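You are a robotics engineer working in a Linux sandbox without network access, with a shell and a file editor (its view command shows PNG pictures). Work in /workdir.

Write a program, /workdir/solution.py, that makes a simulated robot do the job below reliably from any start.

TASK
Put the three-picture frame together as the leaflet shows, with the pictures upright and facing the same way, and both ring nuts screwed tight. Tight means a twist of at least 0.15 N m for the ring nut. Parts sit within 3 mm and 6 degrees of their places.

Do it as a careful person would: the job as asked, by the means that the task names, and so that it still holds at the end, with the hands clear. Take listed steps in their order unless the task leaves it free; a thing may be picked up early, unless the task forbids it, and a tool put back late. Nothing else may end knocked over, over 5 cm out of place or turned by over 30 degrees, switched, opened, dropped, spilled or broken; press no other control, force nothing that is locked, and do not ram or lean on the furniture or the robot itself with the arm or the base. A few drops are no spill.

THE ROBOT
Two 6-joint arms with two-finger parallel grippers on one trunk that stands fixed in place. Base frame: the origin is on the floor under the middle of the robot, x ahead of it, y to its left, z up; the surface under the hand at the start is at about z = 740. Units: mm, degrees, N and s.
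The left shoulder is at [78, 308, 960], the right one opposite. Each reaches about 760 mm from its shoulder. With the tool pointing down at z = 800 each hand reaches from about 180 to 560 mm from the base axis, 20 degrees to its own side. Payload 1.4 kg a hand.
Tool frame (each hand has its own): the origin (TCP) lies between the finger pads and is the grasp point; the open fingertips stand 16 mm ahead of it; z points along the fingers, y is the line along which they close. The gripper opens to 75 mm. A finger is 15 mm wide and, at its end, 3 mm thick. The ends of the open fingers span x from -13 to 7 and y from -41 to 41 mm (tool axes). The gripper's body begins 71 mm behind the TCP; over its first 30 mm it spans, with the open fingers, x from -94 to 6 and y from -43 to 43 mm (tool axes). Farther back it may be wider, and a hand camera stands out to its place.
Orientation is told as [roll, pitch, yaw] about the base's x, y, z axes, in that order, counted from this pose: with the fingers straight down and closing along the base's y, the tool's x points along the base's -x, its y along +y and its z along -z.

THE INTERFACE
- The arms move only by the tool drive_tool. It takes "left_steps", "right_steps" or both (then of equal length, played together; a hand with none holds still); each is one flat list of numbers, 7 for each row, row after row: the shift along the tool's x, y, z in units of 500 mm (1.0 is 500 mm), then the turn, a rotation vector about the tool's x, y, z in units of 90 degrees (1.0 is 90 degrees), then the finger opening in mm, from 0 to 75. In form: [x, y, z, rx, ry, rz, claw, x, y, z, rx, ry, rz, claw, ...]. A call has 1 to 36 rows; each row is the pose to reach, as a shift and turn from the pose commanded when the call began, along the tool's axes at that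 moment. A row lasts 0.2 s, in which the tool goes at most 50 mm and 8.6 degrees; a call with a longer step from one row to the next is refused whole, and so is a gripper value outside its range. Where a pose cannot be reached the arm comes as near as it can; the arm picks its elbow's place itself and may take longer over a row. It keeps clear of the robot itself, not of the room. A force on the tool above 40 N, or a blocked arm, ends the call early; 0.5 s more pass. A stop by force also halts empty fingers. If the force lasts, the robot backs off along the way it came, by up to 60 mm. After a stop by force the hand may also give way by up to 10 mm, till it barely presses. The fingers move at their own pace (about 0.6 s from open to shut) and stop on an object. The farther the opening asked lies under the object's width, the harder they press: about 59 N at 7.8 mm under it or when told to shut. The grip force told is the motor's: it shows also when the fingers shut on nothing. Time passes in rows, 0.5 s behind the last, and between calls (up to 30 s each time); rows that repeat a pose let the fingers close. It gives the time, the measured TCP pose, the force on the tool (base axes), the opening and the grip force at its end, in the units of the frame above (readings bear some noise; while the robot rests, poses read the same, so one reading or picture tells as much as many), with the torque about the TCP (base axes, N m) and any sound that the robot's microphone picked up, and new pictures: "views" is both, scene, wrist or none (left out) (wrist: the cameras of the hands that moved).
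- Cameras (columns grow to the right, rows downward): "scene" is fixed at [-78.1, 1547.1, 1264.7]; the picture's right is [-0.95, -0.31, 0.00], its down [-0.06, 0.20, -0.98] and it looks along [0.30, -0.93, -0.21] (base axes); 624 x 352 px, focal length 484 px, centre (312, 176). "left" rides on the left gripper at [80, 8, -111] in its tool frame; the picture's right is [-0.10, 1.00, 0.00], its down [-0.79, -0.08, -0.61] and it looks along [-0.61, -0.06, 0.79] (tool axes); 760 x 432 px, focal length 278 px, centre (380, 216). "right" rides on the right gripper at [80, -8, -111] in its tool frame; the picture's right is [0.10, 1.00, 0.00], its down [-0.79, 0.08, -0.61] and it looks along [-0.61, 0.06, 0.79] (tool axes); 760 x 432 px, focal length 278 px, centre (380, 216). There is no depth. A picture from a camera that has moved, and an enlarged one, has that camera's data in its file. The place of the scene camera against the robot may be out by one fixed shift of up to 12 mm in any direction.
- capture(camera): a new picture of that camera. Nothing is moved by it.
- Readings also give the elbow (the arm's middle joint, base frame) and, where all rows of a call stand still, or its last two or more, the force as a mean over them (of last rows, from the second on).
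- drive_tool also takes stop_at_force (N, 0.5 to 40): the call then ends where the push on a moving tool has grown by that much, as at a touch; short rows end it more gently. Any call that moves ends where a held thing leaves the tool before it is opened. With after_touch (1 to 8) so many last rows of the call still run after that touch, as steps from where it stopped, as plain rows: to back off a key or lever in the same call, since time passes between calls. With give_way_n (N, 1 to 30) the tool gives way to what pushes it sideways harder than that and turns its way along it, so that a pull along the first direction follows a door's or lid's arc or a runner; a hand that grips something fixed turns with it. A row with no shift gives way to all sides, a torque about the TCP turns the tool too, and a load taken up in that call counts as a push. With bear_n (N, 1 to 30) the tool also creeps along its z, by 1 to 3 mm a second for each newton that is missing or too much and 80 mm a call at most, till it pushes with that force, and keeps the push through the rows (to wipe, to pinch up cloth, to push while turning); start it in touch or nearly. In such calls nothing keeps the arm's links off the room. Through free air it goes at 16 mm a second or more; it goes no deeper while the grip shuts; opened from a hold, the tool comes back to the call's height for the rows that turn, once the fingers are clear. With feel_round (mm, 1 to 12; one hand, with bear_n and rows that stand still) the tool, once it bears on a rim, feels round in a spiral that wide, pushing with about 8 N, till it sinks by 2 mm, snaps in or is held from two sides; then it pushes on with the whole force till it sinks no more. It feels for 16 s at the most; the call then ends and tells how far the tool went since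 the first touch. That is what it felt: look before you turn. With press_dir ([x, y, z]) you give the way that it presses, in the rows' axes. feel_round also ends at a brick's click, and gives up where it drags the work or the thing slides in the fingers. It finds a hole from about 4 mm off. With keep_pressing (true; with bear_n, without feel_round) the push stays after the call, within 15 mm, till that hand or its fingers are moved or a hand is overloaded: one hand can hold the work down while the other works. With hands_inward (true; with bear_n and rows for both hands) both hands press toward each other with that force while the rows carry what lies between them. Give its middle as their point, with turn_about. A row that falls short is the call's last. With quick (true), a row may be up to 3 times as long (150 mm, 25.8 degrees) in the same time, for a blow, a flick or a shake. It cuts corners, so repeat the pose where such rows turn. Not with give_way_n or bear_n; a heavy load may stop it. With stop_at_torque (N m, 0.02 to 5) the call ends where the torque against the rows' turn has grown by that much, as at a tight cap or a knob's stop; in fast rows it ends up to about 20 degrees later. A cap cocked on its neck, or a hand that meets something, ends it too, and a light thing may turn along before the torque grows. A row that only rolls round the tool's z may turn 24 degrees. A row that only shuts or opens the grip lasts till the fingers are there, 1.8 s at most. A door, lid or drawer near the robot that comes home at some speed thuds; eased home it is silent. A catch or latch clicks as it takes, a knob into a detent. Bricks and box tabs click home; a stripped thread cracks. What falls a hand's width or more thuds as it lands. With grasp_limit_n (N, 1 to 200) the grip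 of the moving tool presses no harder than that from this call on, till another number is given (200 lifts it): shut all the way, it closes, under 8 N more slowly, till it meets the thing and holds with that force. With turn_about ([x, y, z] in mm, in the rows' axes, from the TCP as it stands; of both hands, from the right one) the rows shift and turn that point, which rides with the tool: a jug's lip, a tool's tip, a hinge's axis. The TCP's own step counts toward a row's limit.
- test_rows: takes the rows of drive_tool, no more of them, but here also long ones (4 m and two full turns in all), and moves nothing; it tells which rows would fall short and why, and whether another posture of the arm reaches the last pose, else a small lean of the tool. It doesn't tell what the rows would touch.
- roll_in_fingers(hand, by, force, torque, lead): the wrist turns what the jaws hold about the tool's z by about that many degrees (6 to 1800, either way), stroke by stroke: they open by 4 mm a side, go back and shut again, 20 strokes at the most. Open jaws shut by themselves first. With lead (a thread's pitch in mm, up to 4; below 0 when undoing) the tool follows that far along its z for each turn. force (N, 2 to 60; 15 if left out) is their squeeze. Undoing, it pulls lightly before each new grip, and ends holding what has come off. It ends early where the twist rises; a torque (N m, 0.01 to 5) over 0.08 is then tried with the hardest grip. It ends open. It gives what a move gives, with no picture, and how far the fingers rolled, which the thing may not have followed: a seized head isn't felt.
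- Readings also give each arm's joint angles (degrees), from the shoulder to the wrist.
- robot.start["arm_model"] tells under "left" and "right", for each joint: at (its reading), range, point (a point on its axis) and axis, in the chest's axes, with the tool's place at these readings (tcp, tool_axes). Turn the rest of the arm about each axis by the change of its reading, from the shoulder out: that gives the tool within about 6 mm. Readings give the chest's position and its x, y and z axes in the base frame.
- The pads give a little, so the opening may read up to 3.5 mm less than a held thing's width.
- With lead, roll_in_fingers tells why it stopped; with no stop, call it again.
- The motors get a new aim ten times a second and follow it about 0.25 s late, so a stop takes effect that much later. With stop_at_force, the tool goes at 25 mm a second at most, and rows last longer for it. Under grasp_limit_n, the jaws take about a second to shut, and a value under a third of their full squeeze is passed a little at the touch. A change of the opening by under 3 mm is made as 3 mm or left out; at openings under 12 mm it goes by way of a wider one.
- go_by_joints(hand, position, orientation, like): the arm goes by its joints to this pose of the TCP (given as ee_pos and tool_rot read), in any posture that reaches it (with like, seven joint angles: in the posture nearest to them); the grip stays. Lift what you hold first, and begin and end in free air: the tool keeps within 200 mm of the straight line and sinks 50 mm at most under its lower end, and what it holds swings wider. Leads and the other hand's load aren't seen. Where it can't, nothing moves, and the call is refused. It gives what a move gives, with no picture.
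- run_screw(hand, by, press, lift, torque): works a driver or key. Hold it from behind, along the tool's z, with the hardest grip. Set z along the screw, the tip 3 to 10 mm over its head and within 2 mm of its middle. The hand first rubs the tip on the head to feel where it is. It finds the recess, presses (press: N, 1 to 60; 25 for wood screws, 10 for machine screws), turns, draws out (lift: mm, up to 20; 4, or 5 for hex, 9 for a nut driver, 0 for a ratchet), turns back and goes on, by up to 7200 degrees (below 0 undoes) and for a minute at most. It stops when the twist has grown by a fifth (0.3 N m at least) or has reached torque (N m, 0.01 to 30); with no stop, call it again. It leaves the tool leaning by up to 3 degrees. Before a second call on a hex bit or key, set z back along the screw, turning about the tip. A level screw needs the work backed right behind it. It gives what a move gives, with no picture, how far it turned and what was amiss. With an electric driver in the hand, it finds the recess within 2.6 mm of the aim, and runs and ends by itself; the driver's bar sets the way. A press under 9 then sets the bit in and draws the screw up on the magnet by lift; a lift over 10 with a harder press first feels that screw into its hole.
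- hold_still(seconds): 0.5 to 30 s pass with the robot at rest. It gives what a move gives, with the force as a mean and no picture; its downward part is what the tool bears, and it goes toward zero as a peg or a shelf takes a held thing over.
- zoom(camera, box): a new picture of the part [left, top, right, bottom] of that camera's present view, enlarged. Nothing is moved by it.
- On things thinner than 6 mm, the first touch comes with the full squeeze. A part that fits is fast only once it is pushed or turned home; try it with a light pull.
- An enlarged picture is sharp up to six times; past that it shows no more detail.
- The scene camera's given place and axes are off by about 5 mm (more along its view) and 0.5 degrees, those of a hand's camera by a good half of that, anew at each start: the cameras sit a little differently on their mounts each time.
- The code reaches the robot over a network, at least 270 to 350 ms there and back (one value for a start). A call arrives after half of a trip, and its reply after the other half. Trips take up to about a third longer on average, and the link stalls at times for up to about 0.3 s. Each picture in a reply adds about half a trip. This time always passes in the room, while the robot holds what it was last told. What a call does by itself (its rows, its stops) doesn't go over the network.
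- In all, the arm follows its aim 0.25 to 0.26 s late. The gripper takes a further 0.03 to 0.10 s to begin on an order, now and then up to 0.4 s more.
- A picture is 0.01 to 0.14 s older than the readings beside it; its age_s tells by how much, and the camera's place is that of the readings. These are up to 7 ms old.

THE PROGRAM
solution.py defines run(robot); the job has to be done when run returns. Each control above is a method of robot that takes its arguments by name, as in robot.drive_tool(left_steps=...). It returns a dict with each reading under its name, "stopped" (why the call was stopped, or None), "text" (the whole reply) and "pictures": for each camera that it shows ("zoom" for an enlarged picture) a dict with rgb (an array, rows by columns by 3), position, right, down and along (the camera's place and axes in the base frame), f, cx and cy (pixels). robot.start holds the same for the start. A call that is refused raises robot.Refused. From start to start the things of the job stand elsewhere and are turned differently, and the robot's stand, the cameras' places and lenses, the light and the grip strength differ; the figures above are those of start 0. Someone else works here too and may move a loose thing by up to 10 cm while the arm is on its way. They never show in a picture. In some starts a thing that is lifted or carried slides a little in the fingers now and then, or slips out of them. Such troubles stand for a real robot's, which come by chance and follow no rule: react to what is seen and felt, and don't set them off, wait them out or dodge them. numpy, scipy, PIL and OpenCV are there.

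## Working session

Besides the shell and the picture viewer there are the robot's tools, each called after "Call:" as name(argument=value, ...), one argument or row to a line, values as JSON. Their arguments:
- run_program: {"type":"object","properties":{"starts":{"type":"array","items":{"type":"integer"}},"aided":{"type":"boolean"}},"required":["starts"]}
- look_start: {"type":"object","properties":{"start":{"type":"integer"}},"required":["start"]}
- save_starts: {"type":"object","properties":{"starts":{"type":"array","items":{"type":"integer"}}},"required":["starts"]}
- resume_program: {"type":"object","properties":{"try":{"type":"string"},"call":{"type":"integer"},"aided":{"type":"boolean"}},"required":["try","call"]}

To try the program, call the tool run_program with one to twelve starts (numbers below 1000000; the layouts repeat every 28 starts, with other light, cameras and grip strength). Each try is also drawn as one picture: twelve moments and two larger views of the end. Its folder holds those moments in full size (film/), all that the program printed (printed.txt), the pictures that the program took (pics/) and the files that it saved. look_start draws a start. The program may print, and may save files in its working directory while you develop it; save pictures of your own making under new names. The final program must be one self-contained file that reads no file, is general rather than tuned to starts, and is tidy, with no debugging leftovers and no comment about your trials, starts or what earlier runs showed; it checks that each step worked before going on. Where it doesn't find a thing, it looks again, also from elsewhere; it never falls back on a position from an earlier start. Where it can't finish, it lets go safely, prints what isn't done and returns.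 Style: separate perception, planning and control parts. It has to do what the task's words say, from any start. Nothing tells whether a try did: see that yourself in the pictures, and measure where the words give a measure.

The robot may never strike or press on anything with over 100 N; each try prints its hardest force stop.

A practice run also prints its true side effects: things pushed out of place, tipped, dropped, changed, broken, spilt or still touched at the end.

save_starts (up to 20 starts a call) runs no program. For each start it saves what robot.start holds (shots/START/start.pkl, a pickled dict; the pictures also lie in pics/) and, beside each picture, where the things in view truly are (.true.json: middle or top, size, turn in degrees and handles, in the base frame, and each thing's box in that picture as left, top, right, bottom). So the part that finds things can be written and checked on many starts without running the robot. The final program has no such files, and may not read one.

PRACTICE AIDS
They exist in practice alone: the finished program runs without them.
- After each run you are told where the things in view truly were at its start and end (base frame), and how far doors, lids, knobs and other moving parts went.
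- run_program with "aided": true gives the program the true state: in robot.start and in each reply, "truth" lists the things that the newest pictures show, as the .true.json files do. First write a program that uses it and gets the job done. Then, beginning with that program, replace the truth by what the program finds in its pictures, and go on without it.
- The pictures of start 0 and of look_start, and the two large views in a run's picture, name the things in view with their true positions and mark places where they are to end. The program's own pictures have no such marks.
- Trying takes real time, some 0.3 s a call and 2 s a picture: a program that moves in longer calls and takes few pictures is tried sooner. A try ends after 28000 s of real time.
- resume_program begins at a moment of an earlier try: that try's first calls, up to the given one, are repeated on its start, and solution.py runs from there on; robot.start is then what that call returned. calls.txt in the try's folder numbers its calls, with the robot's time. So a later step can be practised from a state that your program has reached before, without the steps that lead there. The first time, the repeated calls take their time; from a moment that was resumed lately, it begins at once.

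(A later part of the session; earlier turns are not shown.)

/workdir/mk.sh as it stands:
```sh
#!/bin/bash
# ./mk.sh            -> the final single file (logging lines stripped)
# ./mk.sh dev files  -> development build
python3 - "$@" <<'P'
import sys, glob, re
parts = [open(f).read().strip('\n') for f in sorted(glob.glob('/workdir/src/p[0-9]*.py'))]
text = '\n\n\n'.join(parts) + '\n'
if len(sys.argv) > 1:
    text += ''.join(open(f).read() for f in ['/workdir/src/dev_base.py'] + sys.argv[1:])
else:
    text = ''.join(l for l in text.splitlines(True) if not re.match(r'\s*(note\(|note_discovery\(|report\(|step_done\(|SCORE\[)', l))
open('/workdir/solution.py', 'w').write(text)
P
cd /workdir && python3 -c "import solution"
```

```bash
cd /workdir && cp -r src src_046 && ./mk.sh && sed -n 1,520p solution.py
```

```text
"""Assembles the three-picture frame with two soft arms, guided by the hand cameras.

Units are mm and degrees. A pose is a 4 x 4 matrix, in the base frame unless its name says otherwise; most of the
geometry also takes stacks of poses. A nudge is a six-vector: a shift and a rotation vector along a pose's own axes.
"""
import itertools
from collections import namedtuple
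from contextlib import suppress
from dataclasses import dataclass, replace
from functools import cached_property, lru_cache, partial

import cv2
import numpy as np
from scipy.linalg import block_diag
from scipy.spatial.transform import Rotation

# ======================================================================================================================
# Geometry
# ======================================================================================================================

EX, EY, EZ = np.eye(3)


def pose(p=(0, 0, 0), R=np.eye(3)):
    p, R = np.asarray(p, float), np.asarray(R, float)
    T = np.zeros(np.broadcast_shapes(p.shape[:-1], R.shape[:-2]) + (4, 4))
    T[..., :3, :3], T[..., :3, 3], T[..., 3, 3] = R, p, 1
    return T


def shift(x=0.0, y=0.0, z=0.0):
    return pose(np.stack(np.broadcast_arrays(x, y, z), -1))


def turn(axis, degrees):
    """A pure rotation about the axis 0, 1 or 2."""
    c, s = np.cos(np.radians(degrees)), np.sin(np.radians(degrees))
    i, j = (axis + 1) % 3, (axis + 2) % 3
    T = pose(np.zeros(np.shape(degrees) + (3,)))
    T[..., i, i], T[..., i, j], T[..., j, i], T[..., j, j] = c, -s, s, c
    return T


def inv(T):
    R = np.swapaxes(T[..., :3, :3], -1, -2)
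    return pose(-(R @ T[..., :3, 3:])[..., 0], R)


def apply(T, points):
    moved = np.asarray(points, float) @ np.swapaxes(T[..., :3, :3], -1, -2)
    return moved + (T[..., None, :3, 3] if T.ndim > 2 else T[:3, 3])


def nudge(d):
    d = np.asarray(d, float)
    return pose(d[..., :3], Rotation.from_rotvec(d[..., 3:], degrees=True).as_matrix())


def offset(A, B):
    """The nudge that takes A to B."""
    D = inv(A) @ B
    return np.concatenate([D[..., :3, 3], Rotation.from_matrix(D[..., :3, :3]).as_rotvec(degrees=True)], -1)


def adjoint(T):
    """Turns a nudge of the pose T into the same motion as a nudge of the frame that T is given in."""
    R, p = T[:3, :3], T[:3, 3]
    return np.block([[R, np.radians(np.cross(p, R.T).T)], [np.zeros((3, 3)), R]])


def spread(*sigmas):
    return np.diag(np.square(np.hstack(sigmas).astype(float)))


def recast(doubt, T):
    """The covariance of nudges of the pose T, as that of nudges of the frame that T is given in."""
    return adjoint(T) @ doubt @ adjoint(T).T


def unit(v):
    return v / np.maximum(np.linalg.norm(v, axis=-1, keepdims=True), 1e-9)


def tilt_of(T):
    return np.degrees(np.arccos(np.clip(T[..., 2, 2], -1, 1)))


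def yaw_of(T):
    return np.degrees(np.arctan2(-T[..., 0, 1], T[..., 1, 1]))


def wrap(degrees, period=360.0):
    return (degrees + period / 2) % period - period / 2


def lattice(*axes):
    return np.stack(np.meshgrid(*axes, indexing="ij"), -1).reshape(-1, len(axes)).astype(float)


def corners_of(box):
    return lattice(*np.transpose(box))


def stack(poses):
    return np.concatenate([np.reshape(T, (-1, 4, 4)) for T in poses])


def stepped(poses, mm, degrees):
    """The straight legs that lead on from the first pose through the others, in steps no longer than these."""
    legs = offset(poses[:-1], poses[1:])
    counts = (np.linalg.norm(legs.reshape(-1, 2, 3), axis=2) / (mm, degrees)).max(1).astype(int) + 1
    return stack([start @ nudge(np.outer(np.arange(1, n + 1) / n, leg)) for start, leg, n in zip(poses, legs, counts)])


# ======================================================================================================================
# The robot's build
# ======================================================================================================================

SENSE = {"left": -1, "right": 1}
FINGERS_DOWN = turn(1, 180)
JOINT_AXES = (2, 1, 1, 1, 0, 2)
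JOINT_ZEROS = np.array([0, 0, 90, 90, 90, 0])
JOINT_PLACES = np.array([(0, 0, 0), (20, 0, 0), (0, 0, 264), (245, 0, 60), (0, 0, -74), (0, 0, 0)], float)
JOINT_RANGES = np.array([(-140, -80, 26, -83, 8, -112), (165, 110, 168, 83, 172, 112)], float)
FLANGE = shift(-44, 0, -166.3) @ FINGERS_DOWN
LINK_WEIGHTS = np.array([0, 11.8, 9.8, 4.4, 3.9, 6.9])
LINK_MIDDLES = np.array([(0, 0, 0), (0, 0, 132), (125, 0, 55), (20, 0, -50), (0, 0, -35), (-10, 0, -70)], float)
WIDEST = 75.0


def shoulder(side):
    return np.array([60.0, -300.0 * SENSE[side], 960.0])


def joint_senses(side):
    s = SENSE[side]
    return np.array([s, 1, 1, 1, -s, -s])


def joint_turns(side, q):
    angles = (np.asarray(q, float) - JOINT_ZEROS) * joint_senses(side)
    return [turn(axis, angles[..., k]) for k, axis in enumerate(JOINT_AXES)]


def links(side, q, seats=pose(JOINT_PLACES)):
    """The poses of the six joints and, last, of the tool; `seats` tells how each joint sits on the one before."""
    poses = [pose(shoulder(side))]
    for seat, rotation in zip(seats, joint_turns(side, q)):
        poses.append(poses[-1] @ seat @ rotation)
    return np.stack(poses[1:] + [poses[-1] @ FLANGE], -3)


def tool_at(side, q):
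    return links(side, q)[..., 6, :, :]


def joints_for(side, T, loosely=False):
    """The joint angles, elbow up, that give the tool this pose. Where there are none within the ranges: NaN, or
    with `loosely` some that come near it."""
    wrist = T @ inv(FLANGE)
    x, y, z = np.moveaxis(wrist[..., :3, 3] - shoulder(side), -1, 0)
    azimuth = np.degrees(np.arctan2(y, x))
    R = turn(2, -azimuth) @ wrist
    pitch = np.arctan2(R[..., 0, 2], R[..., 2, 2])
    out, up = np.hypot(x, y) - 20 + 74 * np.sin(pitch), z + 74 * np.cos(pitch)
    upper, fore = 264, np.hypot(245, 60)
    bend = (out ** 2 + up ** 2 - upper ** 2 - fore ** 2) / (2 * upper * fore)
    bend = np.arccos(np.clip(bend, -1, 1))
    lift = np.arctan2(out, up) - np.arctan2(fore * np.sin(bend), upper + fore * np.cos(bend))
    elbow = bend + np.arctan2(60, 245)
    angles = np.stack([np.radians(azimuth), lift, elbow - np.pi / 2, pitch + np.pi / 2 - lift - elbow,
                       np.arcsin(np.clip(-R[..., 1, 2], -1, 1)), np.arctan2(R[..., 1, 0], R[..., 1, 1])], -1)
    q = np.degrees(angles) * joint_senses(side) + JOINT_ZEROS
    allowed = np.all((q >= JOINT_RANGES[0]) & (q <= JOINT_RANGES[1]), -1)
    return np.where(allowed[..., None] | loosely, q, np.nan)


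def joint_jacobian(side, q):
    """The nudge of the tool for one degree of each joint."""
    poses = links(side, q)
    return np.stack([adjoint(inv(poses[6]) @ poses[k])[:, 3 + axis] for k, axis in enumerate(JOINT_AXES)], 1) * joint_senses(side)


def weight_torques(side, q):
    """Roughly the torques, in N m, with which the arm's own weight loads its joints."""
    poses = links(side, q)[..., :6, :3, :]
    middles = (poses[..., :3] @ LINK_MIDDLES[..., None])[..., 0] + poses[..., 3]
    torques = []
    for k, axis in enumerate(JOINT_AXES):
        lever = ((middles[..., k:, :] - poses[..., k:k + 1, :, 3]) * LINK_WEIGHTS[k:, None]).sum(-2) / 1000
        torques.append((np.cross(lever, -EZ) * poses[..., k, :, axis]).sum(-1))
    return np.stack(torques, -1) * joint_senses(side)


def camera_mount(side):
    """The hand camera's drawn pose on the tool; its axes are the picture's right, its down and the way it looks."""
    s = -SENSE[side]
    axes = np.array([[-0.0975 * s, 0.995, 0], [-0.786, -0.077 * s, -0.613], [-0.61, -0.06 * s, 0.79]]).T
    return pose((80, 8 * s, -111), Rotation.from_matrix(axes).as_matrix())


def finger_section(z):
    """A finger's far end along the tool's x, and its thickness, at this height along the tool's z."""
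    return np.interp(z, (-56, -44, -28, -8, 16), (-94, -94, -52, -30, -7)), np.interp(z, (-56, -20, -8, 16), (25, 10, 6.5, 3))


def gripper_boxes(opening):
    """Boxes in the tool frame that enclose the hand, apart from its camera."""
    boxes = [((-94, -max(43, opening / 2 + 25), -101), (7, max(43, opening / 2 + 25), -50)), ((-82, -38, -200), (-6, 38, -101))]
    levels = (16, 12, 8, 4, 0, -6, -12, -20, -28, -36, -50)
    for front, back in zip(levels, levels[1:]):
        far, thickness = finger_section(back)
        boxes += [((far, opening / 2, back), (7, opening / 2 + thickness, front)),
                  ((far, -opening / 2 - thickness, back), (7, -opening / 2, front))]
    return np.array(boxes, float)


@lru_cache(maxsize=32)
def gripper_balls(opening):
    """Balls (x, y, z, radius) in the tool frame that stand for the whole hand in clearance checks."""
    balls = []
    for z in (16, 12, 8, 4, 0, -5, -10, -16, -22, -28, -34, -39, -44, -50):
        far, thickness = finger_section(z)
        across = (far, 7) if z < 16 else (far, -2.5, 2.5, 7)
        balls += [(x, s * y, z, 0) for x in across for y in (opening / 2, opening / 2 + thickness) for s in (-1, 1)]
    balls += [(x, y, z, 8) for x in np.linspace(-88, 0, 7) for y in np.linspace(-37, 37, 6) for z in (-60, -90)]
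    balls += [(x, 0, -122, r) for x, r in ((88, 22), (60, 16), (35, 16), (10, 16))]
    balls += [(-44, 0, -120, 36), (-44, 0, -166, 48), (-44, 0, -215, 48)]
    return np.array(balls, float)


# ======================================================================================================================
# Perception: fitting the outlines of known shapes to pictures
# ======================================================================================================================

# The way in which the colour changes on leaving a thing across its edge. ANY has no fixed way; NONE is not used.
NONE, ANY, DARK, TEAL, BRASS, GOLD, PALE, INK = range(-1, 7)
TINTS = np.array([[0, 0, 0], [0.4, 0.4, 0.2], [0.7, -0.28, -0.28], [-0.25, -0.25, 0.8], [-0.5, -0.5, 0.3],
                  [-0.15, -0.3, -0.55], [0.25, 0.35, 0.4]], np.float32)
OPPONENT = np.array([[1 / 3, 0.8, 0.4], [1 / 3, -0.8, 0.4], [1 / 3, 0.0, -0.8]], np.float32)


class Shot:
    """One picture, whole or enlarged, with the pixel maths of its camera."""

    def __init__(self, picture):
        self.rgb = np.asarray(picture["rgb"])[..., :3]
        self.f = float(picture["f"])
        self.centre = np.array([picture["cx"], picture["cy"]], float) - 0.5
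        self.size = np.array(self.rgb.shape[1::-1], float)
        self.smooth = cv2.GaussianBlur(self.rgb.astype(np.float32), (0, 0), 0.7)
        self._edge_maps = {}

    def project(self, points):
        return self.f * points[..., :2] / np.maximum(points[..., 2:], 1.0) + self.centre

    def rays(self, pixels):
        pixels = np.asarray(pixels, float)
        return np.concatenate([(pixels - self.centre) / self.f, np.ones(pixels.shape[:-1] + (1,))], -1)

    def inside(self, pixels, margin=0.0):
        return np.all((pixels >= margin) & (pixels <= self.size - 1 - margin), axis=-1)

    def lookup(self, image, pixels):
        u = np.rint(np.clip(pixels, 0, self.size - 1)).astype(int)
        return image[u[..., 1], u[..., 0]]

    def edge_maps(self, tint, blur):
        """For twelve outward directions: how well an edge of this tint is supported within `blur` pixels."""
        if (tint, 0) not in self._edge_maps:
            image = cv2.GaussianBlur(self.smooth, (0, 0), 0.7)
            value = image.mean(2) if tint == ANY else image @ TINTS[tint]
            gx, gy = (cv2.Sobel(value, cv2.CV_32F, i, 1 - i, scale=0.125) for i in (1, 0))
            size = np.hypot(gx, gy) + 1e-6
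            contrast = (size / (cv2.blur(image.mean(2), (7, 7)) + 25)) ** 2
            strength = 255 * contrast / (contrast + 0.035 ** 2)
            maps = []
            for angle in np.arange(12, dtype=np.float32) * np.float32(np.pi / 6):
                agree = (gx * np.cos(angle) + gy * np.sin(angle)) / size
                agree = np.square(agree if tint == ANY else np.maximum(agree, 0))
                maps.append((strength * agree * agree * agree).astype(np.uint8))
            self._edge_maps[tint, 0] = maps
        if (tint, blur) not in self._edge_maps:
            reach, box = np.ones((blur | 1, blur | 1), np.uint8), (int(1.2 * blur) | 1,) * 2
            self._edge_maps[tint, blur] = np.array([cv2.blur(cv2.blur(cv2.dilate(m, reach), box), box) for m in self._edge_maps[tint, 0]])
        return self._edge_maps[tint, blur]


class Shape:
    """Straight edges and cylinders that show in a picture, and the boxes that hide what lies behind them.
    No picture tells the shape's pose better than to `mm` and `degrees`."""

    def __init__(self, mm=0.08, degrees=0.08):
        self.edges, self.cylinders, self.boxes = [], [], np.zeros((0, 2, 3))
        self.error = spread([mm] * 3, [degrees] * 3)

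    def ridge(self, a, b, face, other, tint, crease=NONE):
        """A convex edge between two faces; `crease` is its tint where both of them show."""
        self.edges.append((np.array([a, b], float), np.array([face, other], float), tint, crease, False))

    def mark(self, a, b, face, outward, tint):
        """A border within one face, or of a face whose neighbour does not matter."""
        self.edges.append((np.array([a, b], float), np.array([face, outward], float), tint, tint, True))

    def patch(self, corners, face, tint):
        """The border of a patch whose corners run counter-clockwise about the normal of its face."""
        for a, b in zip(corners, np.roll(corners, -1, 0)):
            self.mark(a, b, face, np.cross(b - a, face), tint)

    def loft(self, rings, tint, crease=NONE):
        """A body through counter-clockwise rings of corners, from the lowest ring to the highest."""
        rings = np.asarray(rings, float)
        ahead = np.roll(rings, -1, 1)
        sides = unit(np.cross((ahead - rings)[:-1], np.diff(rings, axis=0)))
        faces = np.concatenate([np.broadcast_to(-EZ, rings[:1].shape), sides, np.broadcast_to(EZ, rings[:1].shape)])
        for level, k in np.ndindex(*rings.shape[:2]):
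            self.ridge(rings[level, k], ahead[level, k], faces[level, k], faces[level + 1, k], tint, crease)
            if level < len(sides) and np.cross(sides[level, k - 1], sides[level, k])[2] > 0:
                self.ridge(rings[level, k], rings[level + 1, k], sides[level, k - 1], sides[level, k], tint, crease)

    def cylinder(self, a, b, radius, tint):
        self.cylinders.append((np.array([a, b], float), radius, tint))

    def solid(self, low, high):
        self.boxes = np.concatenate([self.boxes, [[low, high]]])

    @cached_property
    def _edge_table(self):
        return [np.array(column) for column in zip(*self.edges)]

    def outline(self, eye):
        """The edges seen from this point: their ends, ordered so that the outside lies to the left, and their tints."""
        ends, faces, tints, creases, flat = self._edge_table
        facing = np.einsum("nfi,ni->nf", faces, unit(eye - ends.mean(1)))
        both = ~flat & (facing.min(1) > 0.02)
        tints = np.where(both, creases, tints)
        keep = np.where(flat, facing[:, 0] > 0.1, facing.max(1) > 0.02) & (tints != NONE)
        ends, out, tints = ends[keep], np.where((flat | both)[:, None], faces[:, 1], faces.sum(1))[keep], tints[keep]
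        if self.cylinders:
            axes, radii, kinds = (np.array(column) for column in zip(*self.cylinders))
            along, toward = unit(axes[:, 1] - axes[:, 0]), eye - axes[:, 0]
            toward = toward - along * (along * toward).sum(1, keepdims=True)
            near = np.minimum(radii / np.linalg.norm(toward, axis=1), 0.99)[:, None]
            for sign in (-1, 1):
                aside = radii[:, None] * (near * unit(toward) + sign * np.sqrt(1 - near ** 2) * np.cross(along, unit(toward)))
                ends, out, tints = np.r_[ends, axes + aside[:, None]], np.r_[out, aside], np.r_[tints, kinds]
        ordered = (np.cross(ends[:, 1] - ends[:, 0], ends[:, 0] - eye) * out).sum(1) > 0
        return np.where(ordered[:, None, None], ends, ends[:, ::-1]), tints


def hidden(points, blockers):
    """Which points, given in the camera, lie behind one of the blockers: (pose in the camera, boxes, growth)."""
    result = np.zeros(len(points), bool)
    for seen, boxes, grow in blockers:
        back = inv(seen)
        eye, ray = back[:3, 3], back[:3, :3] @ points.T
        ray = np.where(np.abs(ray) < 1e-6, 1e-6, ray)[:, None]
        a, b = (boxes[:, 0] - grow - eye).T[..., None] / ray, (boxes[:, 1] + grow - eye).T[..., None] / ray
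        enter, leave = np.minimum(a, b).max(0), np.maximum(a, b).min(0)
        result |= ((enter < leave) & (enter < 1) & (enter > 0)).any(0)
    return result


def visible_pieces(shape, seen, shot, blockers, length=None):
    """Cuts the outline of a shape, at the pose `seen` in the camera, into pieces of about `length` pixels."""
    length = length or 14 * (shot.f / 278) ** 0.5
    ends, tints = shape.outline(inv(seen)[:3, 3])
    rays = unit(apply(seen, ends))
    span = shot.f * np.linalg.norm(np.cross(rays[:, 0], rays[:, 1]), axis=1)
    counts = np.where(span > 3, np.minimum(span // length + 1, 200), 0).astype(int)
    edge = np.repeat(np.arange(len(ends)), counts)
    index = np.arange(len(edge)) - np.repeat(np.cumsum(counts) - counts, counts)
    trim = np.minimum(0.2, (1.5 + shot.f / 600) / span[edge])[:, None]
    along = trim + (1 - 2 * trim) * (index[:, None] + (0, 1)) / counts[edge, None]
    pieces = ends[edge, :1] + along[..., None] * (ends[edge, 1:] - ends[edge, :1])
    points = apply(seen, pieces.reshape(-1, 3))
    good = (points[:, 2] > 20) & shot.inside(shot.project(points), 3)
    good[good] = ~hidden(points[good], [(seen, shape.boxes, -0.4)] + blockers)
    good = good.reshape(-1, 2).all(1)
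    return pieces[good], tints[edge[good]]


def outward(ends):
    return unit(ends[..., 1, :] - ends[..., 0, :]) @ np.array([[0.0, -1.0], [1.0, 0.0]])


def pixel_jacobian(shot, seen, points, normals):
    """Pixels that each point moves along its normal for a unit nudge of the shape."""
    c = apply(seen, points)
    pull = shot.f / c[:, 2:] * np.c_[normals, -(normals * c[:, :2]).sum(1) / c[:, 2]] @ seen[:3, :3]
    return np.c_[pull, np.radians(np.cross(points, pull))]


def edge_candidates(shot, ends, tints, reach, count=4):
    """The strongest edges across each piece: their outward distances from it in pixels and their strengths."""
    along = np.linspace(0, 1, 10)[None, :, None, None]
    across = np.arange(-reach - 2, reach + 2.01, 0.5)
    grid = (ends[:, None, None, 0] * (1 - along) + ends[:, None, None, 1] * along
            + across[:, None] * outward(ends)[:, None, None])
    flat = grid.reshape(-1, len(across), 2).astype(np.float32)
    strip = cv2.remap(shot.smooth, flat[..., 0], flat[..., 1], cv2.INTER_CUBIC, borderMode=cv2.BORDER_REPLICATE)
    profile = strip.reshape(len(ends), 10, -1, 3).mean(1)
    profile = cv2.GaussianBlur(profile, (0, 1), sigmaX=1.0 if shot.f < 500 else 2.0, borderType=cv2.BORDER_REPLICATE)
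    change = profile[:, 2:] - profile[:, :-2]
    slope = np.where(tints[:, None] == ANY, np.linalg.norm(change @ OPPONENT, axis=2),
                     np.einsum("nwc,nc->nw", change, TINTS[tints]))
    left, mid, right = slope[:, :-2], slope[:, 1:-1], slope[:, 2:]
    size = np.where((mid > left) & (mid >= right) & (mid > 0), mid / (profile[:, 2:-2].mean(2) + 25), 0)
    where = across[2:-2] + 0.25 * (left - right) / np.minimum(left - 2 * mid + right, -1e-6)
    best = np.argsort(-size, axis=1)[:, :count]
    size = np.take_along_axis(size, best, 1)
    return np.where(size > 0, np.take_along_axis(where, best, 1), 0), size ** 2 / (size ** 2 + 0.022 ** 2)


class Fit:
    """A shape's pose in the camera, the information (inverse covariance) that the picture gave about it,
    the share of its outline that was found, and the number of pieces in that outline."""

    def __init__(self, seen, information=np.zeros((6, 6)), support=0.0, pieces=0):
        self.seen, self.information, self.support, self.pieces = seen, information, support, pieces


def refine(shape, seen, shot, blockers, doubt, prior, slack=(1.6, 0.8, 0.5)):
    """Pulls the outline onto the edges nearby. `doubt` is the covariance of the pose `prior`; `slack` tells
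    how far off, in mm, edges are looked for in each round."""
    stiffness = np.linalg.inv(doubt)
    fit = Fit(seen)
    for give in slack:
        pieces, tints = visible_pieces(shape, seen, shot, blockers)
        if len(pieces) < 3:
            return Fit(seen)
        ends = shot.project(apply(seen, pieces))
        per_mm = shot.f / apply(seen, pieces.mean(1))[:, 2]
        where, strength = edge_candidates(shot, ends, tints, int(np.clip(2.5 * give * np.median(per_mm), 3, 40)))
        J = pixel_jacobian(shot, seen, pieces.mean(1), outward(ends))
        noise = 1.5 * np.hypot(0.35, 0.08 * per_mm)
        home, step = offset(seen, prior), np.zeros(6)
        for part in np.linspace(0, 1, 10):
            sigma = (np.maximum(give * per_mm, noise) ** (1 - part) * noise ** part)[:, None]
            weight = strength * np.exp(-0.5 * ((where - (J @ step)[:, None]) / sigma) ** 2)
            weight /= weight.sum(1, keepdims=True) + 0.15
            scaled = weight * (1.5 / sigma) ** 2
            information = J.T @ (scaled.sum(1)[:, None] * J)
            step = np.linalg.solve(information + stiffness, J.T @ (scaled * where).sum(1) + stiffness @ home)
        seen = seen @ nudge(step)
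        fit = Fit(seen, information, float(weight.sum(1).mean() / 0.87), len(J))
    return fit


def search(shape, seen, shot, blockers, doubt, blurs, tries=600):
    """Random search, within the covariance `doubt`, for the pose whose outline lies best on edges."""
    rng = np.random.default_rng(0)
    stiffness = np.linalg.inv(doubt)
    steps = rng.multivariate_normal(np.zeros(6), doubt, 4 * tries)
    best = seen
    for blur in blurs:
        pieces, tints = visible_pieces(shape, best, shot, blockers, 10)
        if len(pieces) < 4:
            break
        keep = np.unique(np.linspace(0, len(pieces) - 1, 130).astype(int))
        pieces, tints = pieces[keep], tints[keep]
        ends = shot.project(apply(seen @ nudge(steps), pieces.reshape(-1, 3))).reshape(len(steps), -1, 2, 2)
        normals, middle = outward(ends), ends.mean(2)
        direction = np.rint(np.arctan2(normals[..., 1], normals[..., 0]) * 6 / np.pi).astype(int) % 12
        u = np.rint(np.clip(middle, 0, shot.size - 1)).astype(int)
        hits = np.zeros(direction.shape)
        for tint in np.unique(tints):
            k = tints == tint
            hits[:, k] = shot.edge_maps(tint, blur)[direction[:, k], u[:, k, 1], u[:, k, 0]] / 255
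        score = np.where(shot.inside(middle), hits, 0.25).mean(1) - 0.004 * np.einsum("ni,ij,nj->n", steps, stiffness, steps)
        elite = steps[np.argsort(-score)[:30]]
        scatter = rng.multivariate_normal(np.zeros(6), 0.5 * np.cov(elite.T) + 1e-3 * doubt, tries)
        steps = np.r_[elite, elite[(30 * rng.random(tries) ** 2).astype(int)] + scatter * rng.choice([0.3, 1.0], (tries, 1))]
        best = seen @ nudge(elite[0])
    return best


def fit_shape(shape, expected, shot, blockers, doubt):
    """The best fit near the expected pose; a search comes first where the outline may lie far from it."""
    pieces, _ = visible_pieces(shape, expected, shot, blockers)
    if len(pieces) < 4:
        return Fit(expected)
    J = pixel_jacobian(shot, expected, pieces.mean(1), outward(shot.project(apply(expected, pieces))))
    pixels = np.sqrt(np.einsum("ni,ij,nj->n", J, doubt, J).mean())
    loose = pixels * apply(expected, pieces.mean(1))[:, 2].mean() / shot.f > 0.6
    fit = refine(shape, expected, shot, blockers, doubt, expected, (1.6, 0.8, 0.5) if loose else (0.8, 0.5))
    if loose or fit.support < 0.7:
        blurs = (25, 15, 15, 9, 9, 5, 5, 3) if pixels > 20 else (15, 9, 9, 5, 5, 3) if pixels > 6 else (9, 5, 5, 3)
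        other = refine(shape, search(shape, expected, shot, blockers, 1.5 * doubt, blurs), shot, blockers, doubt, expected)
        if other.support > fit.support + 0.02 and other.pieces > 0.5 * fit.pieces:
            return other
    return fit


# ======================================================================================================================
# The things of the job. Seen from the robot, x runs through the finished frame, y along it and z up.
# ======================================================================================================================

TABLE = 740.0
FLOOR_GIVE = 4.5
RAIL_TOP = 777.0
SOCKET_DEPTH = 10.0
POST_HEIGHT = 86.0
SOCKETS = (-121.6, -40.55, 40.55, 121.6)
ROD = 141.1
ROD_TOP = 96.0
HEAD_SEAT, HEAD_TOP = 70.8, 86.8
THREAD_START = 91.2
THREAD_PITCH = 0.8
RING, RING_WIDTH, BARREL_WIDTH = np.array([0, 0, 25.2]), 24.0, 16.0


def ring_of(points, z):
    return np.c_[points, np.full(len(points), z)]


def rectangle(x, y):
    return np.array([(x, -y), (x, y), (-x, y), (-x, -y)], float)
```

```bash
cd /workdir && sed -n 520,1010p solution.py
```

```text
def circle(radius, count=24):
    angles = np.arange(count) * 2 * np.pi / count
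    return radius * np.c_[np.cos(angles), np.sin(angles)]


def finger_shape(opening):
    """The tips of both fingers, in the tool frame."""
    shape = Shape()
    for s in (-1, 1):
        y = s * opening / 2
        shape.mark((6.3, y, 15.1), (-5.2, y, 15.1), -EZ, -s * EY, DARK)
        shape.mark((-5.2, y, 15.1), (-24.9, y, -8.9), EX, -s * EY, DARK)
        shape.mark((6.3, y + s * 3.12, 13.1), (6.3, y + s * 8.06, -14.9), EX, s * EY, DARK)
        shape.mark((6.3, y, 15.1), (6.3, y + s * 3, 15.1), EX, EZ, DARK)
    return shape


def foot_shape():
    """The foot rail in its holder, from the middle of its top face."""
    shape = Shape()
    shape.solid((-17, -150, -20), (17, 150, 0))
    for s in (-1, 1):
        shape.ridge((s * 17, -150, 0), (s * 17, 150, 0), EZ, s * EX, DARK)
        shape.ridge((-17, s * 149.8, 0), (17, s * 149.8, 0), EZ, s * EY, DARK, ANY)
        shape.mark((s * 17, -140, -2), (s * 17, 140, -2), s * EX, EZ, GOLD)
        shape.mark((s * 17.6, -148, -10), (s * 17.6, 148, -10), s * EX, -EZ, DARK)
        shape.cylinder((0, s * ROD, 3), (0, s * ROD, 81), 2.17, BRASS)
        shape.cylinder((0, s * ROD, 84), (0, s * ROD, 93), 2.4, BRASS)
        shape.solid((-1.8, s * ROD - 1.8, 0), (1.8, s * ROD + 1.8, ROD_TOP))
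    for y in SOCKETS:
        shape.patch(ring_of(rectangle(10.35, 9.3) + (0, y), 0), EZ, DARK)
    return shape


def post_shape():
    """A post from the middle of its lower end; the grooves face along y."""
    shape, x, y, slot, floor = Shape(), 10, 8.95, 3.35, 4.85
    half = np.array([(x, y), (slot, y), (slot, floor), (-slot, floor), (-slot, y), (-x, y)])
    shape.loft([ring_of(np.r_[half, -half], z) for z in (0, POST_HEIGHT)], TEAL, ANY)
    shape.solid((slot, -y, 0), (x, y, POST_HEIGHT))
    shape.solid((-x, -y, 0), (-slot, y, POST_HEIGHT))
    shape.solid((-x, -floor, 0), (x, floor, POST_HEIGHT))
    return shape


def card_shape():
    """A picture from the middle of its lower edge; it faces along -x."""
    shape = Shape()
    shape.loft([ring_of(rectangle(2.5, 35), z) for z in (0, 70)], ANY, ANY)
    shape.solid((-2.5, -35, 0), (2.5, 35, 70))
    return shape


def head_shape():
    """The head rail from the middle of its underside."""
    shape = Shape()
    shape.loft([ring_of(rectangle(17, 150), z) for z in (0, 16)], DARK, ANY)
    shape.solid((-17, -150, 0), (17, 150, 16))
    for s in (-1, 1):
        shape.patch(ring_of(circle(3.4, 10) + (0, s * ROD), 16), EZ, DARK)
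        shape.mark((s * 17, -140, 12.2), (s * 17, 140, 12.2), s * EX, EZ, GOLD)
    return shape


def nut_shape():
    """A ring nut from the middle of its seating face; one looks through its ring along x."""
    shape = Shape()
    shape.loft([ring_of(circle(radius), z) for radius, z in ((7.2, 0), (7.95, 0.75), (7.95, 13.2), (7.2, 13.95))], BRASS)
    for x, y in ((5.4, 5.4), (7.1, 2.8), (2.8, 7.1)):
        shape.solid((-x, -y, 0), (x, y, 13.95))
    ring = np.c_[np.zeros(12), circle(10, 12)] + RING
    for a, b in zip(ring, np.roll(ring, -1, 0)):
        if (a + b)[2] / 2 > 16.5:
            shape.cylinder(a, b, 2.03, BRASS)
    return shape


def tray_shape():
    """A tray from the middle of its underside."""
    shape = Shape(1.5, 0.5)
    shape.loft([ring_of(rectangle(161, 101), 0), ring_of(rectangle(165, 105), 11)], PALE)
    return shape


def leaflet_shape():
    """The leaflet, which stands like a tent, from the middle of the table under it."""
    shape = Shape(2.0, 0.7)
    corners = np.array([(-96, 210, 0), (-96, -210, 0), (37, -210, 265), (37, 210, 265)], float)
    face = unit(np.array([-265.0, 0, 133]))
    for a, b in ((0, 1), (1, 2), (3, 0)):
        shape.mark(corners[a], corners[b], face, np.cross(corners[b] - corners[a], face), PALE)
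    return shape


class Kind:
    """What things of one sort share: outline, boxes that hide (screen) and boxes to keep clear of (bounds)."""

    def __init__(self, name, shape, bounds):
        self.name, self.shape, self.bounds = name, shape, np.array(bounds, float)
        self.screen = shape.boxes if shape and len(shape.boxes) else self.bounds
        low, high = self.bounds[:, 0].min(0), self.bounds[:, 1].max(0)
        self.middle, self.half, self.size = (low + high) / 2, (high - low) / 2, (high - low).max()

    @cached_property
    def balls(self):
        """Points along the edges of the bounds, and balls (x, y, z, radius) that fill them."""
        balls = []
        for low, high in self.bounds:
            radius = (high - low).min() / 2
            steps = [np.linspace(a + radius, b - radius, int(np.ceil((b - a - 2 * radius) / 9)) + 1) for a, b in zip(low, high)]
            balls.append(ring_of(list(itertools.product(*steps)), radius))
            balls += [ring_of(np.linspace(a, b, int(np.abs(a - b).sum() / 14) + 2), 0)
                      for a, b in itertools.combinations(corners_of((low, high)), 2) if np.count_nonzero(a - b) == 1]
        return np.unique(np.concatenate(balls), axis=0)


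FOOT = Kind("foot rail", foot_shape(), [((-17, -150, -20), (17, 150, 0))] + [((-2.2, y - 2.2, 0), (2.2, y + 2.2, ROD_TOP)) for y in (-ROD, ROD)])
HOLDER = Kind("holder", None, [((-40, -167, -37), (40, 167, -11))])
POST = Kind("post", post_shape(), [((-10, -9, 0), (10, 9, POST_HEIGHT))])
CARD = Kind("picture", card_shape(), [((-2.5, -35, 0), (2.5, 35, 70))])
HEAD = Kind("head rail", head_shape(), [((-17, -150, 0), (17, 150, 16))])
NUT = Kind("ring nut", nut_shape(), [((-8, -8, 0), (8, 8, 14)), ((-2, -12, 14), (2, 12, 37))])
COLLAR = Kind("collar", None, [((-17, -16, -3), (17, 16, 13))])
STAND = Kind("picture stand", None, [((-10.5, -43, -3), (10.5, 43, 15))])
TRAY = Kind("tray", tray_shape(), [((-165, -105, 0), (165, 105, 5 - FLOOR_GIVE))]
            + [((x - 3, -105, 0), (x + 3, 105, 12 - FLOOR_GIVE)) for x in (-162, 162)]
            + [((-165, y - 3, 0), (165, y + 3, 12 - FLOOR_GIVE)) for y in (-102, 102)])
PEG = Kind("peg", None, [((-3.3, -3.3, 0), (3.3, 3.3, 10))])
LEAFLET = Kind("leaflet", leaflet_shape(), [((-96 + 16 * k, -210, 0), (96, 210, 33 * (k + 1))) for k in range(8)])

SUPPORTS = {FOOT: HOLDER, POST: COLLAR, CARD: STAND}
LEFT_FIXTURES = [(kind, shift(x, y, 5)) for kind, x in ((COLLAR, -100), (COLLAR, -30), (PEG, 70)) for y in (-40, 50)]
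RIGHT_FIXTURES = [(STAND, shift(x, -36, 5)) for x in (-100, 0, 100)]
LYING = shift(z=11.15) @ turn(1, 105)
LYING_POSTS = shift(-43, 0, 9.5) @ turn(1, 90) @ turn(2, np.array([0, 90]))


# ======================================================================================================================
# Perception: spotting things anywhere on the table by their colours
# ======================================================================================================================

@dataclass
class Clue:
    """How a kind of thing is spotted. Points and poses are given from the ground under the thing's middle."""
    kind: Kind
    colour: str             # shows at the points `inner`
    inner: np.ndarray
    against: str            # does not show at the points `outer`
    outer: np.ndarray
    rests: list             # the poses that the thing may have
    least: float            # the score that a place needs
    support: float = 0.65   # the share of the outline that then has to be found there
    pieces: int = 15        # and the number of its pieces that have to show
    view: float = 0.85      # the share of the points that has to be in view
    step: float = 3         # places are tried on a grid of this size, at these yaws, from `nearest` mm ahead on
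    yaws: range = range(1)
    nearest: float = 220
    level: float = TABLE + 4
    give: float = 2.5       # how far the level, the tilt and the yaw may be off
    sway: float = 0.4
    spin: float = 3.0
    base: Kind = None       # the rail that the thing lies on, if it is not on the table


def rail_points(height):
    along = np.linspace(-144, 144, 19)
    return ("walnut", lattice((-10, 10), along, height),
            "walnut", np.r_[lattice((-34, 34), along[::3], height), lattice((-8, 0, 8), (-170, -160, 160, 170), height)])


def tray_rim(out):
    return np.r_[lattice((-165 - out, 165 + out), np.linspace(-90, 90, 6), 8), lattice(np.linspace(-140, 140, 8), (-105 - out, 105 + out), 8)]


CLUES = {clue.kind: clue for clue in (
    Clue(FOOT, *rail_points(RAIL_TOP - TABLE), [shift(z=RAIL_TOP - TABLE)], 0.7, view=0.7, step=7, yaws=range(-24, 25, 3),
         level=TABLE, give=0.3, sway=0.1),
    Clue(LEAFLET, "pale", np.r_[lattice(-90, np.linspace(-195, 195, 9), 10), lattice(-71, np.linspace(-195, 195, 9), 50)],
         "pale", np.r_[lattice(-110, np.linspace(-195, 195, 9), 0), lattice(-90, (-250, -230, 230, 250), (10, 30))],
         [np.eye(4)], 0.6, pieces=13, view=0.6, step=10, yaws=range(-24, 25, 4), nearest=600, level=TABLE, give=1.0, sway=1.0),
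    Clue(HEAD, *rail_points(14), [shift(y=y) for y in range(-60, 61, 20)], 0.7, support=0.8, step=7, yaws=range(0, 180, 4)),
    Clue(POST, "teal", lattice((-5, 5), (-5, 5), np.linspace(20, 82, 5)), "teal", lattice(0, 0, (-12, -6, 108, 116)),
         [turn(2, yaw) for yaw in range(0, 180, 45)], 0.75, spin=15),
    Clue(CARD, "art", lattice(0, np.linspace(-16, 16, 5), np.linspace(26, 46, 4)),
         "tinged", np.r_[lattice(0, (-32, 32), (22, 50, 66)), lattice(0, (-15, 0, 15), 66)],
         [turn(2, yaw) for yaw in (-25, 0, 25)], 0.2, view=0.99, spin=10),
    Clue(TRAY, "pale", tray_rim(-12), "pale", tray_rim(15), [np.eye(4)], 0.65, view=0.7, step=10, yaws=range(-90, 90, 5),
         level=TABLE, give=0.5, sway=0.2),
    Clue(NUT, "brass", lattice((-8, -3, 3, 8), (-8, -3, 3, 8), 9), "brass", ring_of(circle(30, 10), 9),
         [turn(2, yaw) @ shift(x=-14) @ LYING for yaw in range(0, 360, 40)] + [turn(2, yaw) for yaw in range(0, 180, 45)],
         0.25, pieces=32, view=0.75, sway=7, spin=15))}
# For parts that have fallen: a post on its side with its top away from the robot, and a nut on the head rail.
FALLEN = [Clue(POST, "teal", lattice(np.linspace(-36, 36, 7), (-4, 4), 12),
               "teal", np.r_[lattice((-30, 0, 30), (-26, 26), 9), lattice((-60, 60), (-5, 5), 9)],
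               LYING_POSTS, 0.7, yaws=range(-90, 90, 10), sway=3, spin=8),
          replace(CLUES[NUT], base=HEAD)]
ART_HUES = {"flower": 3.0, "elephant": 42.0, "fish": -123.0}


def chroma(rgb):
    """How red (against green) and how yellow (against blue) colours are, whatever their brightness."""
    return -np.diff(np.log(rgb + 8), axis=-1)


class Overview:
    """A whole picture, with its colours told against the table's own."""
    RANGE = 580

    def __init__(self, shot, camera):
        self.shot, tones = shot, np.dstack([chroma(shot.smooth), np.log(shot.smooth.mean(2) + 8)])
        pixels = shot.project(apply(inv(camera), lattice(np.arange(280, 640, 10), np.arange(-520, 521, 10), TABLE)))
        samples = shot.lookup(tones, pixels[shot.inside(pixels)])
        wood = np.median(samples[np.argsort(samples[:, :2].sum(1))][int(0.6 * len(samples)):int(0.85 * len(samples))], 0)
        red, yellow, light = np.moveaxis(tones - wood, -1, 0)
        around = cv2.medianBlur(np.clip(128 + 100 * yellow, 0, 255).astype(np.uint8), 41) / 100 - 1.28
        self.colours = {"walnut": np.maximum((red - 0.04) / 0.1, np.minimum((-light - 0.12) / 0.15, (red + 0.14) / 0.06)),
                        "pale": (-red - 0.04) / 0.06, "teal": (-red - 0.3) / 0.15,
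                        "art": np.maximum(red - 0.12, -yellow - 0.42) / 0.15, "tinged": np.minimum((red + 0.08) / 0.15, 0.6),
                        "brass": (yellow - around - 0.04) / 0.35}

    def open_view(self, blockers):
        """Which pixels show none of the blockers."""
        columns, rows = (np.arange(1.5, size, 4) for size in self.shot.size)
        shut = hidden(2000 * self.shot.rays(lattice(rows, columns)[:, ::-1]), blockers).reshape(len(rows), -1)
        return cv2.resize(np.uint8(~shut), self.shot.rgb.shape[1::-1], interpolation=cv2.INTER_NEAREST)

    def guess(self, clue, camera, blockers, taken, base=None):
        """The likeliest place for a thing, on the table or on a rail, away from the places `taken`; None if there is none."""
        shot, spots = self.shot, lattice(np.arange(clue.nearest, 900, clue.step), np.arange(-650, 650, clue.step), clue.level)
        if base:
            spots = apply(base.pose, lattice(range(-15, 16, 3), range(-150, 151, 3), base.kind.bounds[0, 1, 2]))
        spots = spots[np.linalg.norm(spots - camera[:3, 3], axis=1) < self.RANGE + np.ptp(clue.inner[:, 1]) / 2]
        for place in taken:
            spots = spots[np.linalg.norm((spots - place[:3, 3])[:, :2], axis=1) > 12 + 0.5 * np.ptp(clue.inner[:, :2], axis=0).max()]
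        free = self.open_view(blockers)
        colours = [np.float32(np.clip(self.colours[name], 0, 1) * free) for name in (clue.colour, clue.against)]
        best, least = None, clue.least
        for yaw in clue.yaws:
            sums = []
            for points, colour in zip((clue.inner, clue.outer), colours):
                pixels = shot.project(apply(inv(camera), spots)[:, None] + apply(turn(2, yaw), points) @ camera[:3, :3])
                inside = shot.inside(pixels)
                sums.append([(shot.lookup(image, pixels) * inside).mean(1) for image in (colour, free)])
            (inner, seen), (outer, seen_around) = sums
            scores = (inner / np.maximum(seen, 0.1) - outer / np.maximum(seen_around, 0.3)) * np.sqrt(seen) * (seen + seen_around > 2 * clue.view)
            if len(scores) and scores.max() > least:
                best, least = pose(spots[scores.argmax()]) @ turn(2, yaw), scores.max()
        return best


def art_hue(shot, seen):
    """The hue, in degrees, of what is painted on a picture that stands at the pose `seen` in the camera."""
    tones = chroma(shot.lookup(shot.smooth, shot.project(apply(seen, lattice(-2.5, np.arange(-31, 32), np.arange(20, 67))))))
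    tones -= np.median(tones[np.argsort(np.linalg.norm(tones, axis=1))[:len(tones) // 3]], 0)
    painted = tones[np.argsort(-np.linalg.norm(tones, axis=1))[:len(tones) // 5]]
    return np.degrees(np.arctan2(*np.median(painted, 0)[::-1]))


# ======================================================================================================================
# Perception: one Kalman filter over the errors of both arms and the poses of all things
# ======================================================================================================================

class Hand:
    """Where a tool truly is: its arm's readings, put right by what has been learned of that arm.

    The errors are a nudge of each joint's seat, the joints' sag under the arm's weight, their backlash, a nudge of
    the tool that holds only near the present posture, and a nudge of the camera on its mount.
    """
    SEATS, SAG, BACKLASH, DRIFT, MOUNT = slice(0, 36), slice(36, 42), slice(42, 48), slice(48, 54), slice(54, 60)
    USUAL_TORQUES = np.array([0, 9, 5.5, 0.4, 0, 0])
    DRIFT_DOUBT = spread([0.8] * 3, [0.2] * 3)
    DOUBT = block_diag(spread(9, 3, 4, 0.6, 0.6, 0.8), spread(0.5, 0.4, 0.5, 0.3, 1.0, 0.2), spread(0.5, 0.4, 1.0, 0.2, 0.8, 0.25),
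                       spread(0.5, 0.4, 2.4, 0.1, 2.0, 0.1), spread(1.3, 0.4, 0.5, 1.4, 0.25, 0.1), spread(1.3, 1.8, 4.0, 0.25, 0.1, 1.7),
                       spread(0.01, 0.04, 0.4, 0.4, 0.5, 0.01), spread(0.04, 0.03, 0.03, 0.02, 0.04, 0.03),
                       DRIFT_DOUBT, spread([2.6] * 3, [0.25] * 3))

    def __init__(self, side):
        self.side, self.block = side, None
        self.errors = np.zeros(len(self.DOUBT))
        self.errors[self.BACKLASH] = 0.13, 0.03, 0.0, 0.0, 0.06, 0.03
        self.reading, self.play, self.opening = None, np.zeros(6), WIDEST

    @property
    def joints(self):
        return self.reading + self.errors[self.BACKLASH] * self.play

    def links(self, q):
        sag = self.errors[self.SAG] * (weight_torques(self.side, q) - self.USUAL_TORQUES)
        return links(self.side, q + sag, pose(JOINT_PLACES) @ nudge(self.errors[self.SEATS].reshape(6, 6)))

    def tool_at(self, q):
        return self.links(q)[..., 6, :, :] @ nudge(self.errors[self.DRIFT])

    def joints_for(self, T, loosely=False):
        """The joint angles that truly put the tool at T; NaN where it cannot be reached, unless `loosely`."""
        q = joints_for(self.side, T, loosely=True)
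        for last in (False, False, True):
            q = joints_for(self.side, tool_at(self.side, q) @ inv(self.tool_at(q)) @ T, loosely or not last)
        return q

    @property
    def pose(self):
        return self.tool_at(self.joints)

    @property
    def mount(self):
        return camera_mount(self.side) @ nudge(self.errors[self.MOUNT])

    @property
    def camera(self):
        return self.pose @ self.mount

    def jacobian(self, size):
        poses, J = self.links(self.joints), joint_jacobian(self.side, self.joints)
        seats = [adjoint(inv(poses[6]) @ joint @ inv(rotation)) for joint, rotation in zip(poses, joint_turns(self.side, self.joints))]
        load = weight_torques(self.side, self.joints) - self.USUAL_TORQUES
        H = np.zeros((6, size))
        H[:, self.block] = np.hstack(seats + [J * load, J * self.play, np.eye(6), np.zeros((6, 6))])
        return H

    def camera_jacobian(self, size):
        H = adjoint(inv(self.mount)) @ self.jacobian(size)
        H[:, self.block][:, self.MOUNT] = np.eye(6)
        return H

    def correct(self, step):
        self.errors += step


class Thing:
    """A thing of some kind, at a place on its carrier: a hand, another thing, or None for the table."""

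    def __init__(self, kind, place, carrier=None):
        self.kind, self.place, self.carrier, self.block = kind, place, carrier, None

    @property
    def pose(self):
        return self.place if self.carrier is None else self.carrier.pose @ self.place

    def jacobian(self, size):
        H = np.zeros((6, size)) if self.carrier is None else adjoint(inv(self.place)) @ self.carrier.jacobian(size)
        H[:, self.block] = np.eye(6)
        return H

    def correct(self, step):
        self.place = self.place @ nudge(step)


class Map:
    """The two hands, the things, and the joint covariance of all that is unknown about them."""

    def __init__(self):
        self.P, self.things = np.zeros((0, 0)), []
        self.hands = {side: Hand(side) for side in SENSE}
        for hand in self.hands.values():
            self._enter(hand, Hand.DOUBT)

    def _enter(self, body, doubt):
        body.block = slice(len(self.P), len(self.P) + len(doubt))
        self.P = block_diag(self.P, doubt)

    def add(self, kind, place, doubt, carrier=None):
        thing = Thing(kind, place, carrier)
        self._enter(thing, doubt)
        self.things.append(thing)
        return thing

    def remove(self, thing):
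        """Takes a thing off the map, with all that rides on it."""
        for rider in [rider for rider in self.things if rider.carrier is thing]:
            self.remove(rider)
        self.things.remove(thing)
        self.P = np.delete(np.delete(self.P, thing.block, 0), thing.block, 1)
        for other in self.things:
            if other.block.start > thing.block.start:
                other.block = slice(other.block.start - 6, other.block.stop - 6)

    def put(self, thing, place, doubt, carrier=None):
        """Forgets what was known of a thing's place and starts from this one."""
        thing.place, thing.carrier = place, carrier
        self.P[thing.block], self.P[:, thing.block] = 0, 0
        self.P[thing.block, thing.block] = doubt

    def hand_over(self, thing, carrier):
        """Lets a thing ride on another carrier from now on, where it is."""
        place, H = (thing.pose, thing.jacobian(len(self.P))) if carrier is None else self.relative(thing, carrier)[:2]
        self.P[thing.block] = H @ self.P
        self.P[:, thing.block] = self.P @ H.T
        thing.place, thing.carrier = place, carrier

    def loosen(self, thing, doubt):
        self.P[thing.block, thing.block] += doubt

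    def moved(self, hand, degrees):
        """The error that was local to a hand's posture fades as the arm leaves that posture."""
        keep = np.exp(-degrees / 30)
        drift = slice(hand.block.start + Hand.DRIFT.start, hand.block.start + Hand.DRIFT.stop)
        hand.errors[Hand.DRIFT] *= keep
        self.P[drift] *= keep
        self.P[:, drift] *= keep
        self.P[drift, drift] += (1 - keep ** 2) * Hand.DRIFT_DOUBT

    def jolted(self, hand):
        """A hand that bears on something lies a little elsewhere than its joints tell."""
        self.P[hand.block, hand.block][Hand.DRIFT, Hand.DRIFT] += Hand.DRIFT_DOUBT

    def distrust(self, hand):
        """Leaves room to unlearn what false fits may have taught about an arm."""
        self.P[hand.block, hand.block][Hand.SEATS, Hand.SEATS] += 0.03 * Hand.DOUBT[Hand.SEATS, Hand.SEATS]

    def _correct(self, step):
        for body in [*self.hands.values(), *self.things]:
            body.correct(step[body.block])

    def _update(self, H, gain, pull):
        """A Kalman step in information form: `pull` is the measurement times its information `gain`.
        Returns the matrix that turned the pull into the correction."""
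        lever = self.P @ H.T @ np.linalg.inv(np.eye(len(H)) + gain @ H @ self.P @ H.T)
        self.P = self.P - lever @ gain @ H @ self.P
        self.P = (self.P + self.P.T) / 2
        self._correct(lever @ pull)
        return lever

    def relative(self, body, base):
        """A body's pose on another body, the rows that tie its nudge to the state, and its covariance."""
        place = inv(base.pose) @ body.pose
        H = body.jacobian(len(self.P)) - adjoint(inv(place)) @ base.jacobian(len(self.P))
        return place, H, H @ self.P @ H.T

    def expect(self, body, hand):
        """The same for a body's pose in a hand's camera."""
        seen = inv(hand.camera) @ body.pose
        H = body.jacobian(len(self.P)) - adjoint(inv(seen)) @ hand.camera_jacobian(len(self.P))
        return seen, H, H @ self.P @ H.T + 1e-6 * np.eye(6)

    def saw(self, body, hand, fit, error):
        """Takes in a fit that was made with the present expectation as its prior, and whose shape has this error.

        From afar the size of a thing tells little of its distance. Like pictures err alike, so a fit counts for
        little where the map knows better already. A second step makes up for the curvature of a large correction.
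        """
        seen, H, doubt = self.expect(body, hand)
        ray = inv(seen)[:3, 3]
        if np.linalg.norm(ray) > 280:
            error = error + np.pad(np.outer(unit(ray), unit(ray)), (0, 3)) * (2.5 * (np.linalg.norm(ray) - 280) / body.kind.size) ** 2
        temper = np.linalg.inv(10 * np.eye(6) + fit.information @ error)
        news = np.linalg.matrix_power(temper @ fit.information @ doubt, 2)
        temper = (np.eye(6) - np.linalg.inv(np.eye(6) + news)) @ temper
        gain, pull = temper @ fit.information, temper @ (fit.information + np.linalg.inv(doubt)) @ offset(seen, fit.seen)
        lever = self._update(H, gain, pull)
        self._correct(lever @ gain @ offset(inv(hand.camera) @ body.pose, seen @ nudge(H @ lever @ pull)))

    def glimpsed(self, thing, hand, place, mm, degrees):
        """Takes in that a thing shows in the direction, and with the yaw, that it would have at this place."""
        seen, H, _ = self.expect(thing, hand)
        ray, up = unit(inv(seen)[:3, 3]), thing.pose[2, :3]
        gain = block_diag((np.eye(3) - np.outer(ray, ray)) / mm ** 2, np.outer(up, up) / degrees ** 2)
        self._update(H, gain, gain @ offset(thing.pose, place))

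    def memory(self):
        return self.P.copy(), [hand.errors.copy() for hand in self.hands.values()], [thing.place for thing in self.things]

    def recall(self, memory):
        """Takes back all that was learned since the memory was made."""
        self.P = memory[0].copy()
        for hand, errors in zip(self.hands.values(), memory[1]):
            hand.errors = errors.copy()
        for thing, place in zip(self.things, memory[2]):
            thing.place = place

    def rests(self, thing, point, height, sigma, base=None):
        """Takes in that a point of a thing is at this height, over the floor or over another thing's origin."""
        place, H = (thing.pose, thing.jacobian(len(self.P))) if base is None else self.relative(thing, base)[:2]
        row = np.r_[place[2, :3], np.radians(np.cross(point, place[2, :3]))][None] @ H
        self._update(row, np.eye(1) / sigma ** 2, np.array([height - apply(place, point)[2]]) / sigma ** 2)

    def blockers(self, hand, but=None):
        """What may hide something from a hand's camera."""
        back = inv(hand.camera)
        found = [(back @ other.pose, gripper_boxes(other.opening), 0.7 if other is hand else 4.0)
                 for other in self.hands.values() if other is not but]
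        return found + [(back @ thing.pose, thing.kind.screen, 0.5) for thing in self.things if thing is not but]


# ======================================================================================================================
# Planning: clearance, routes and viewpoints
# ======================================================================================================================

class Trouble(Exception):
    """A step cannot go on as planned."""
```

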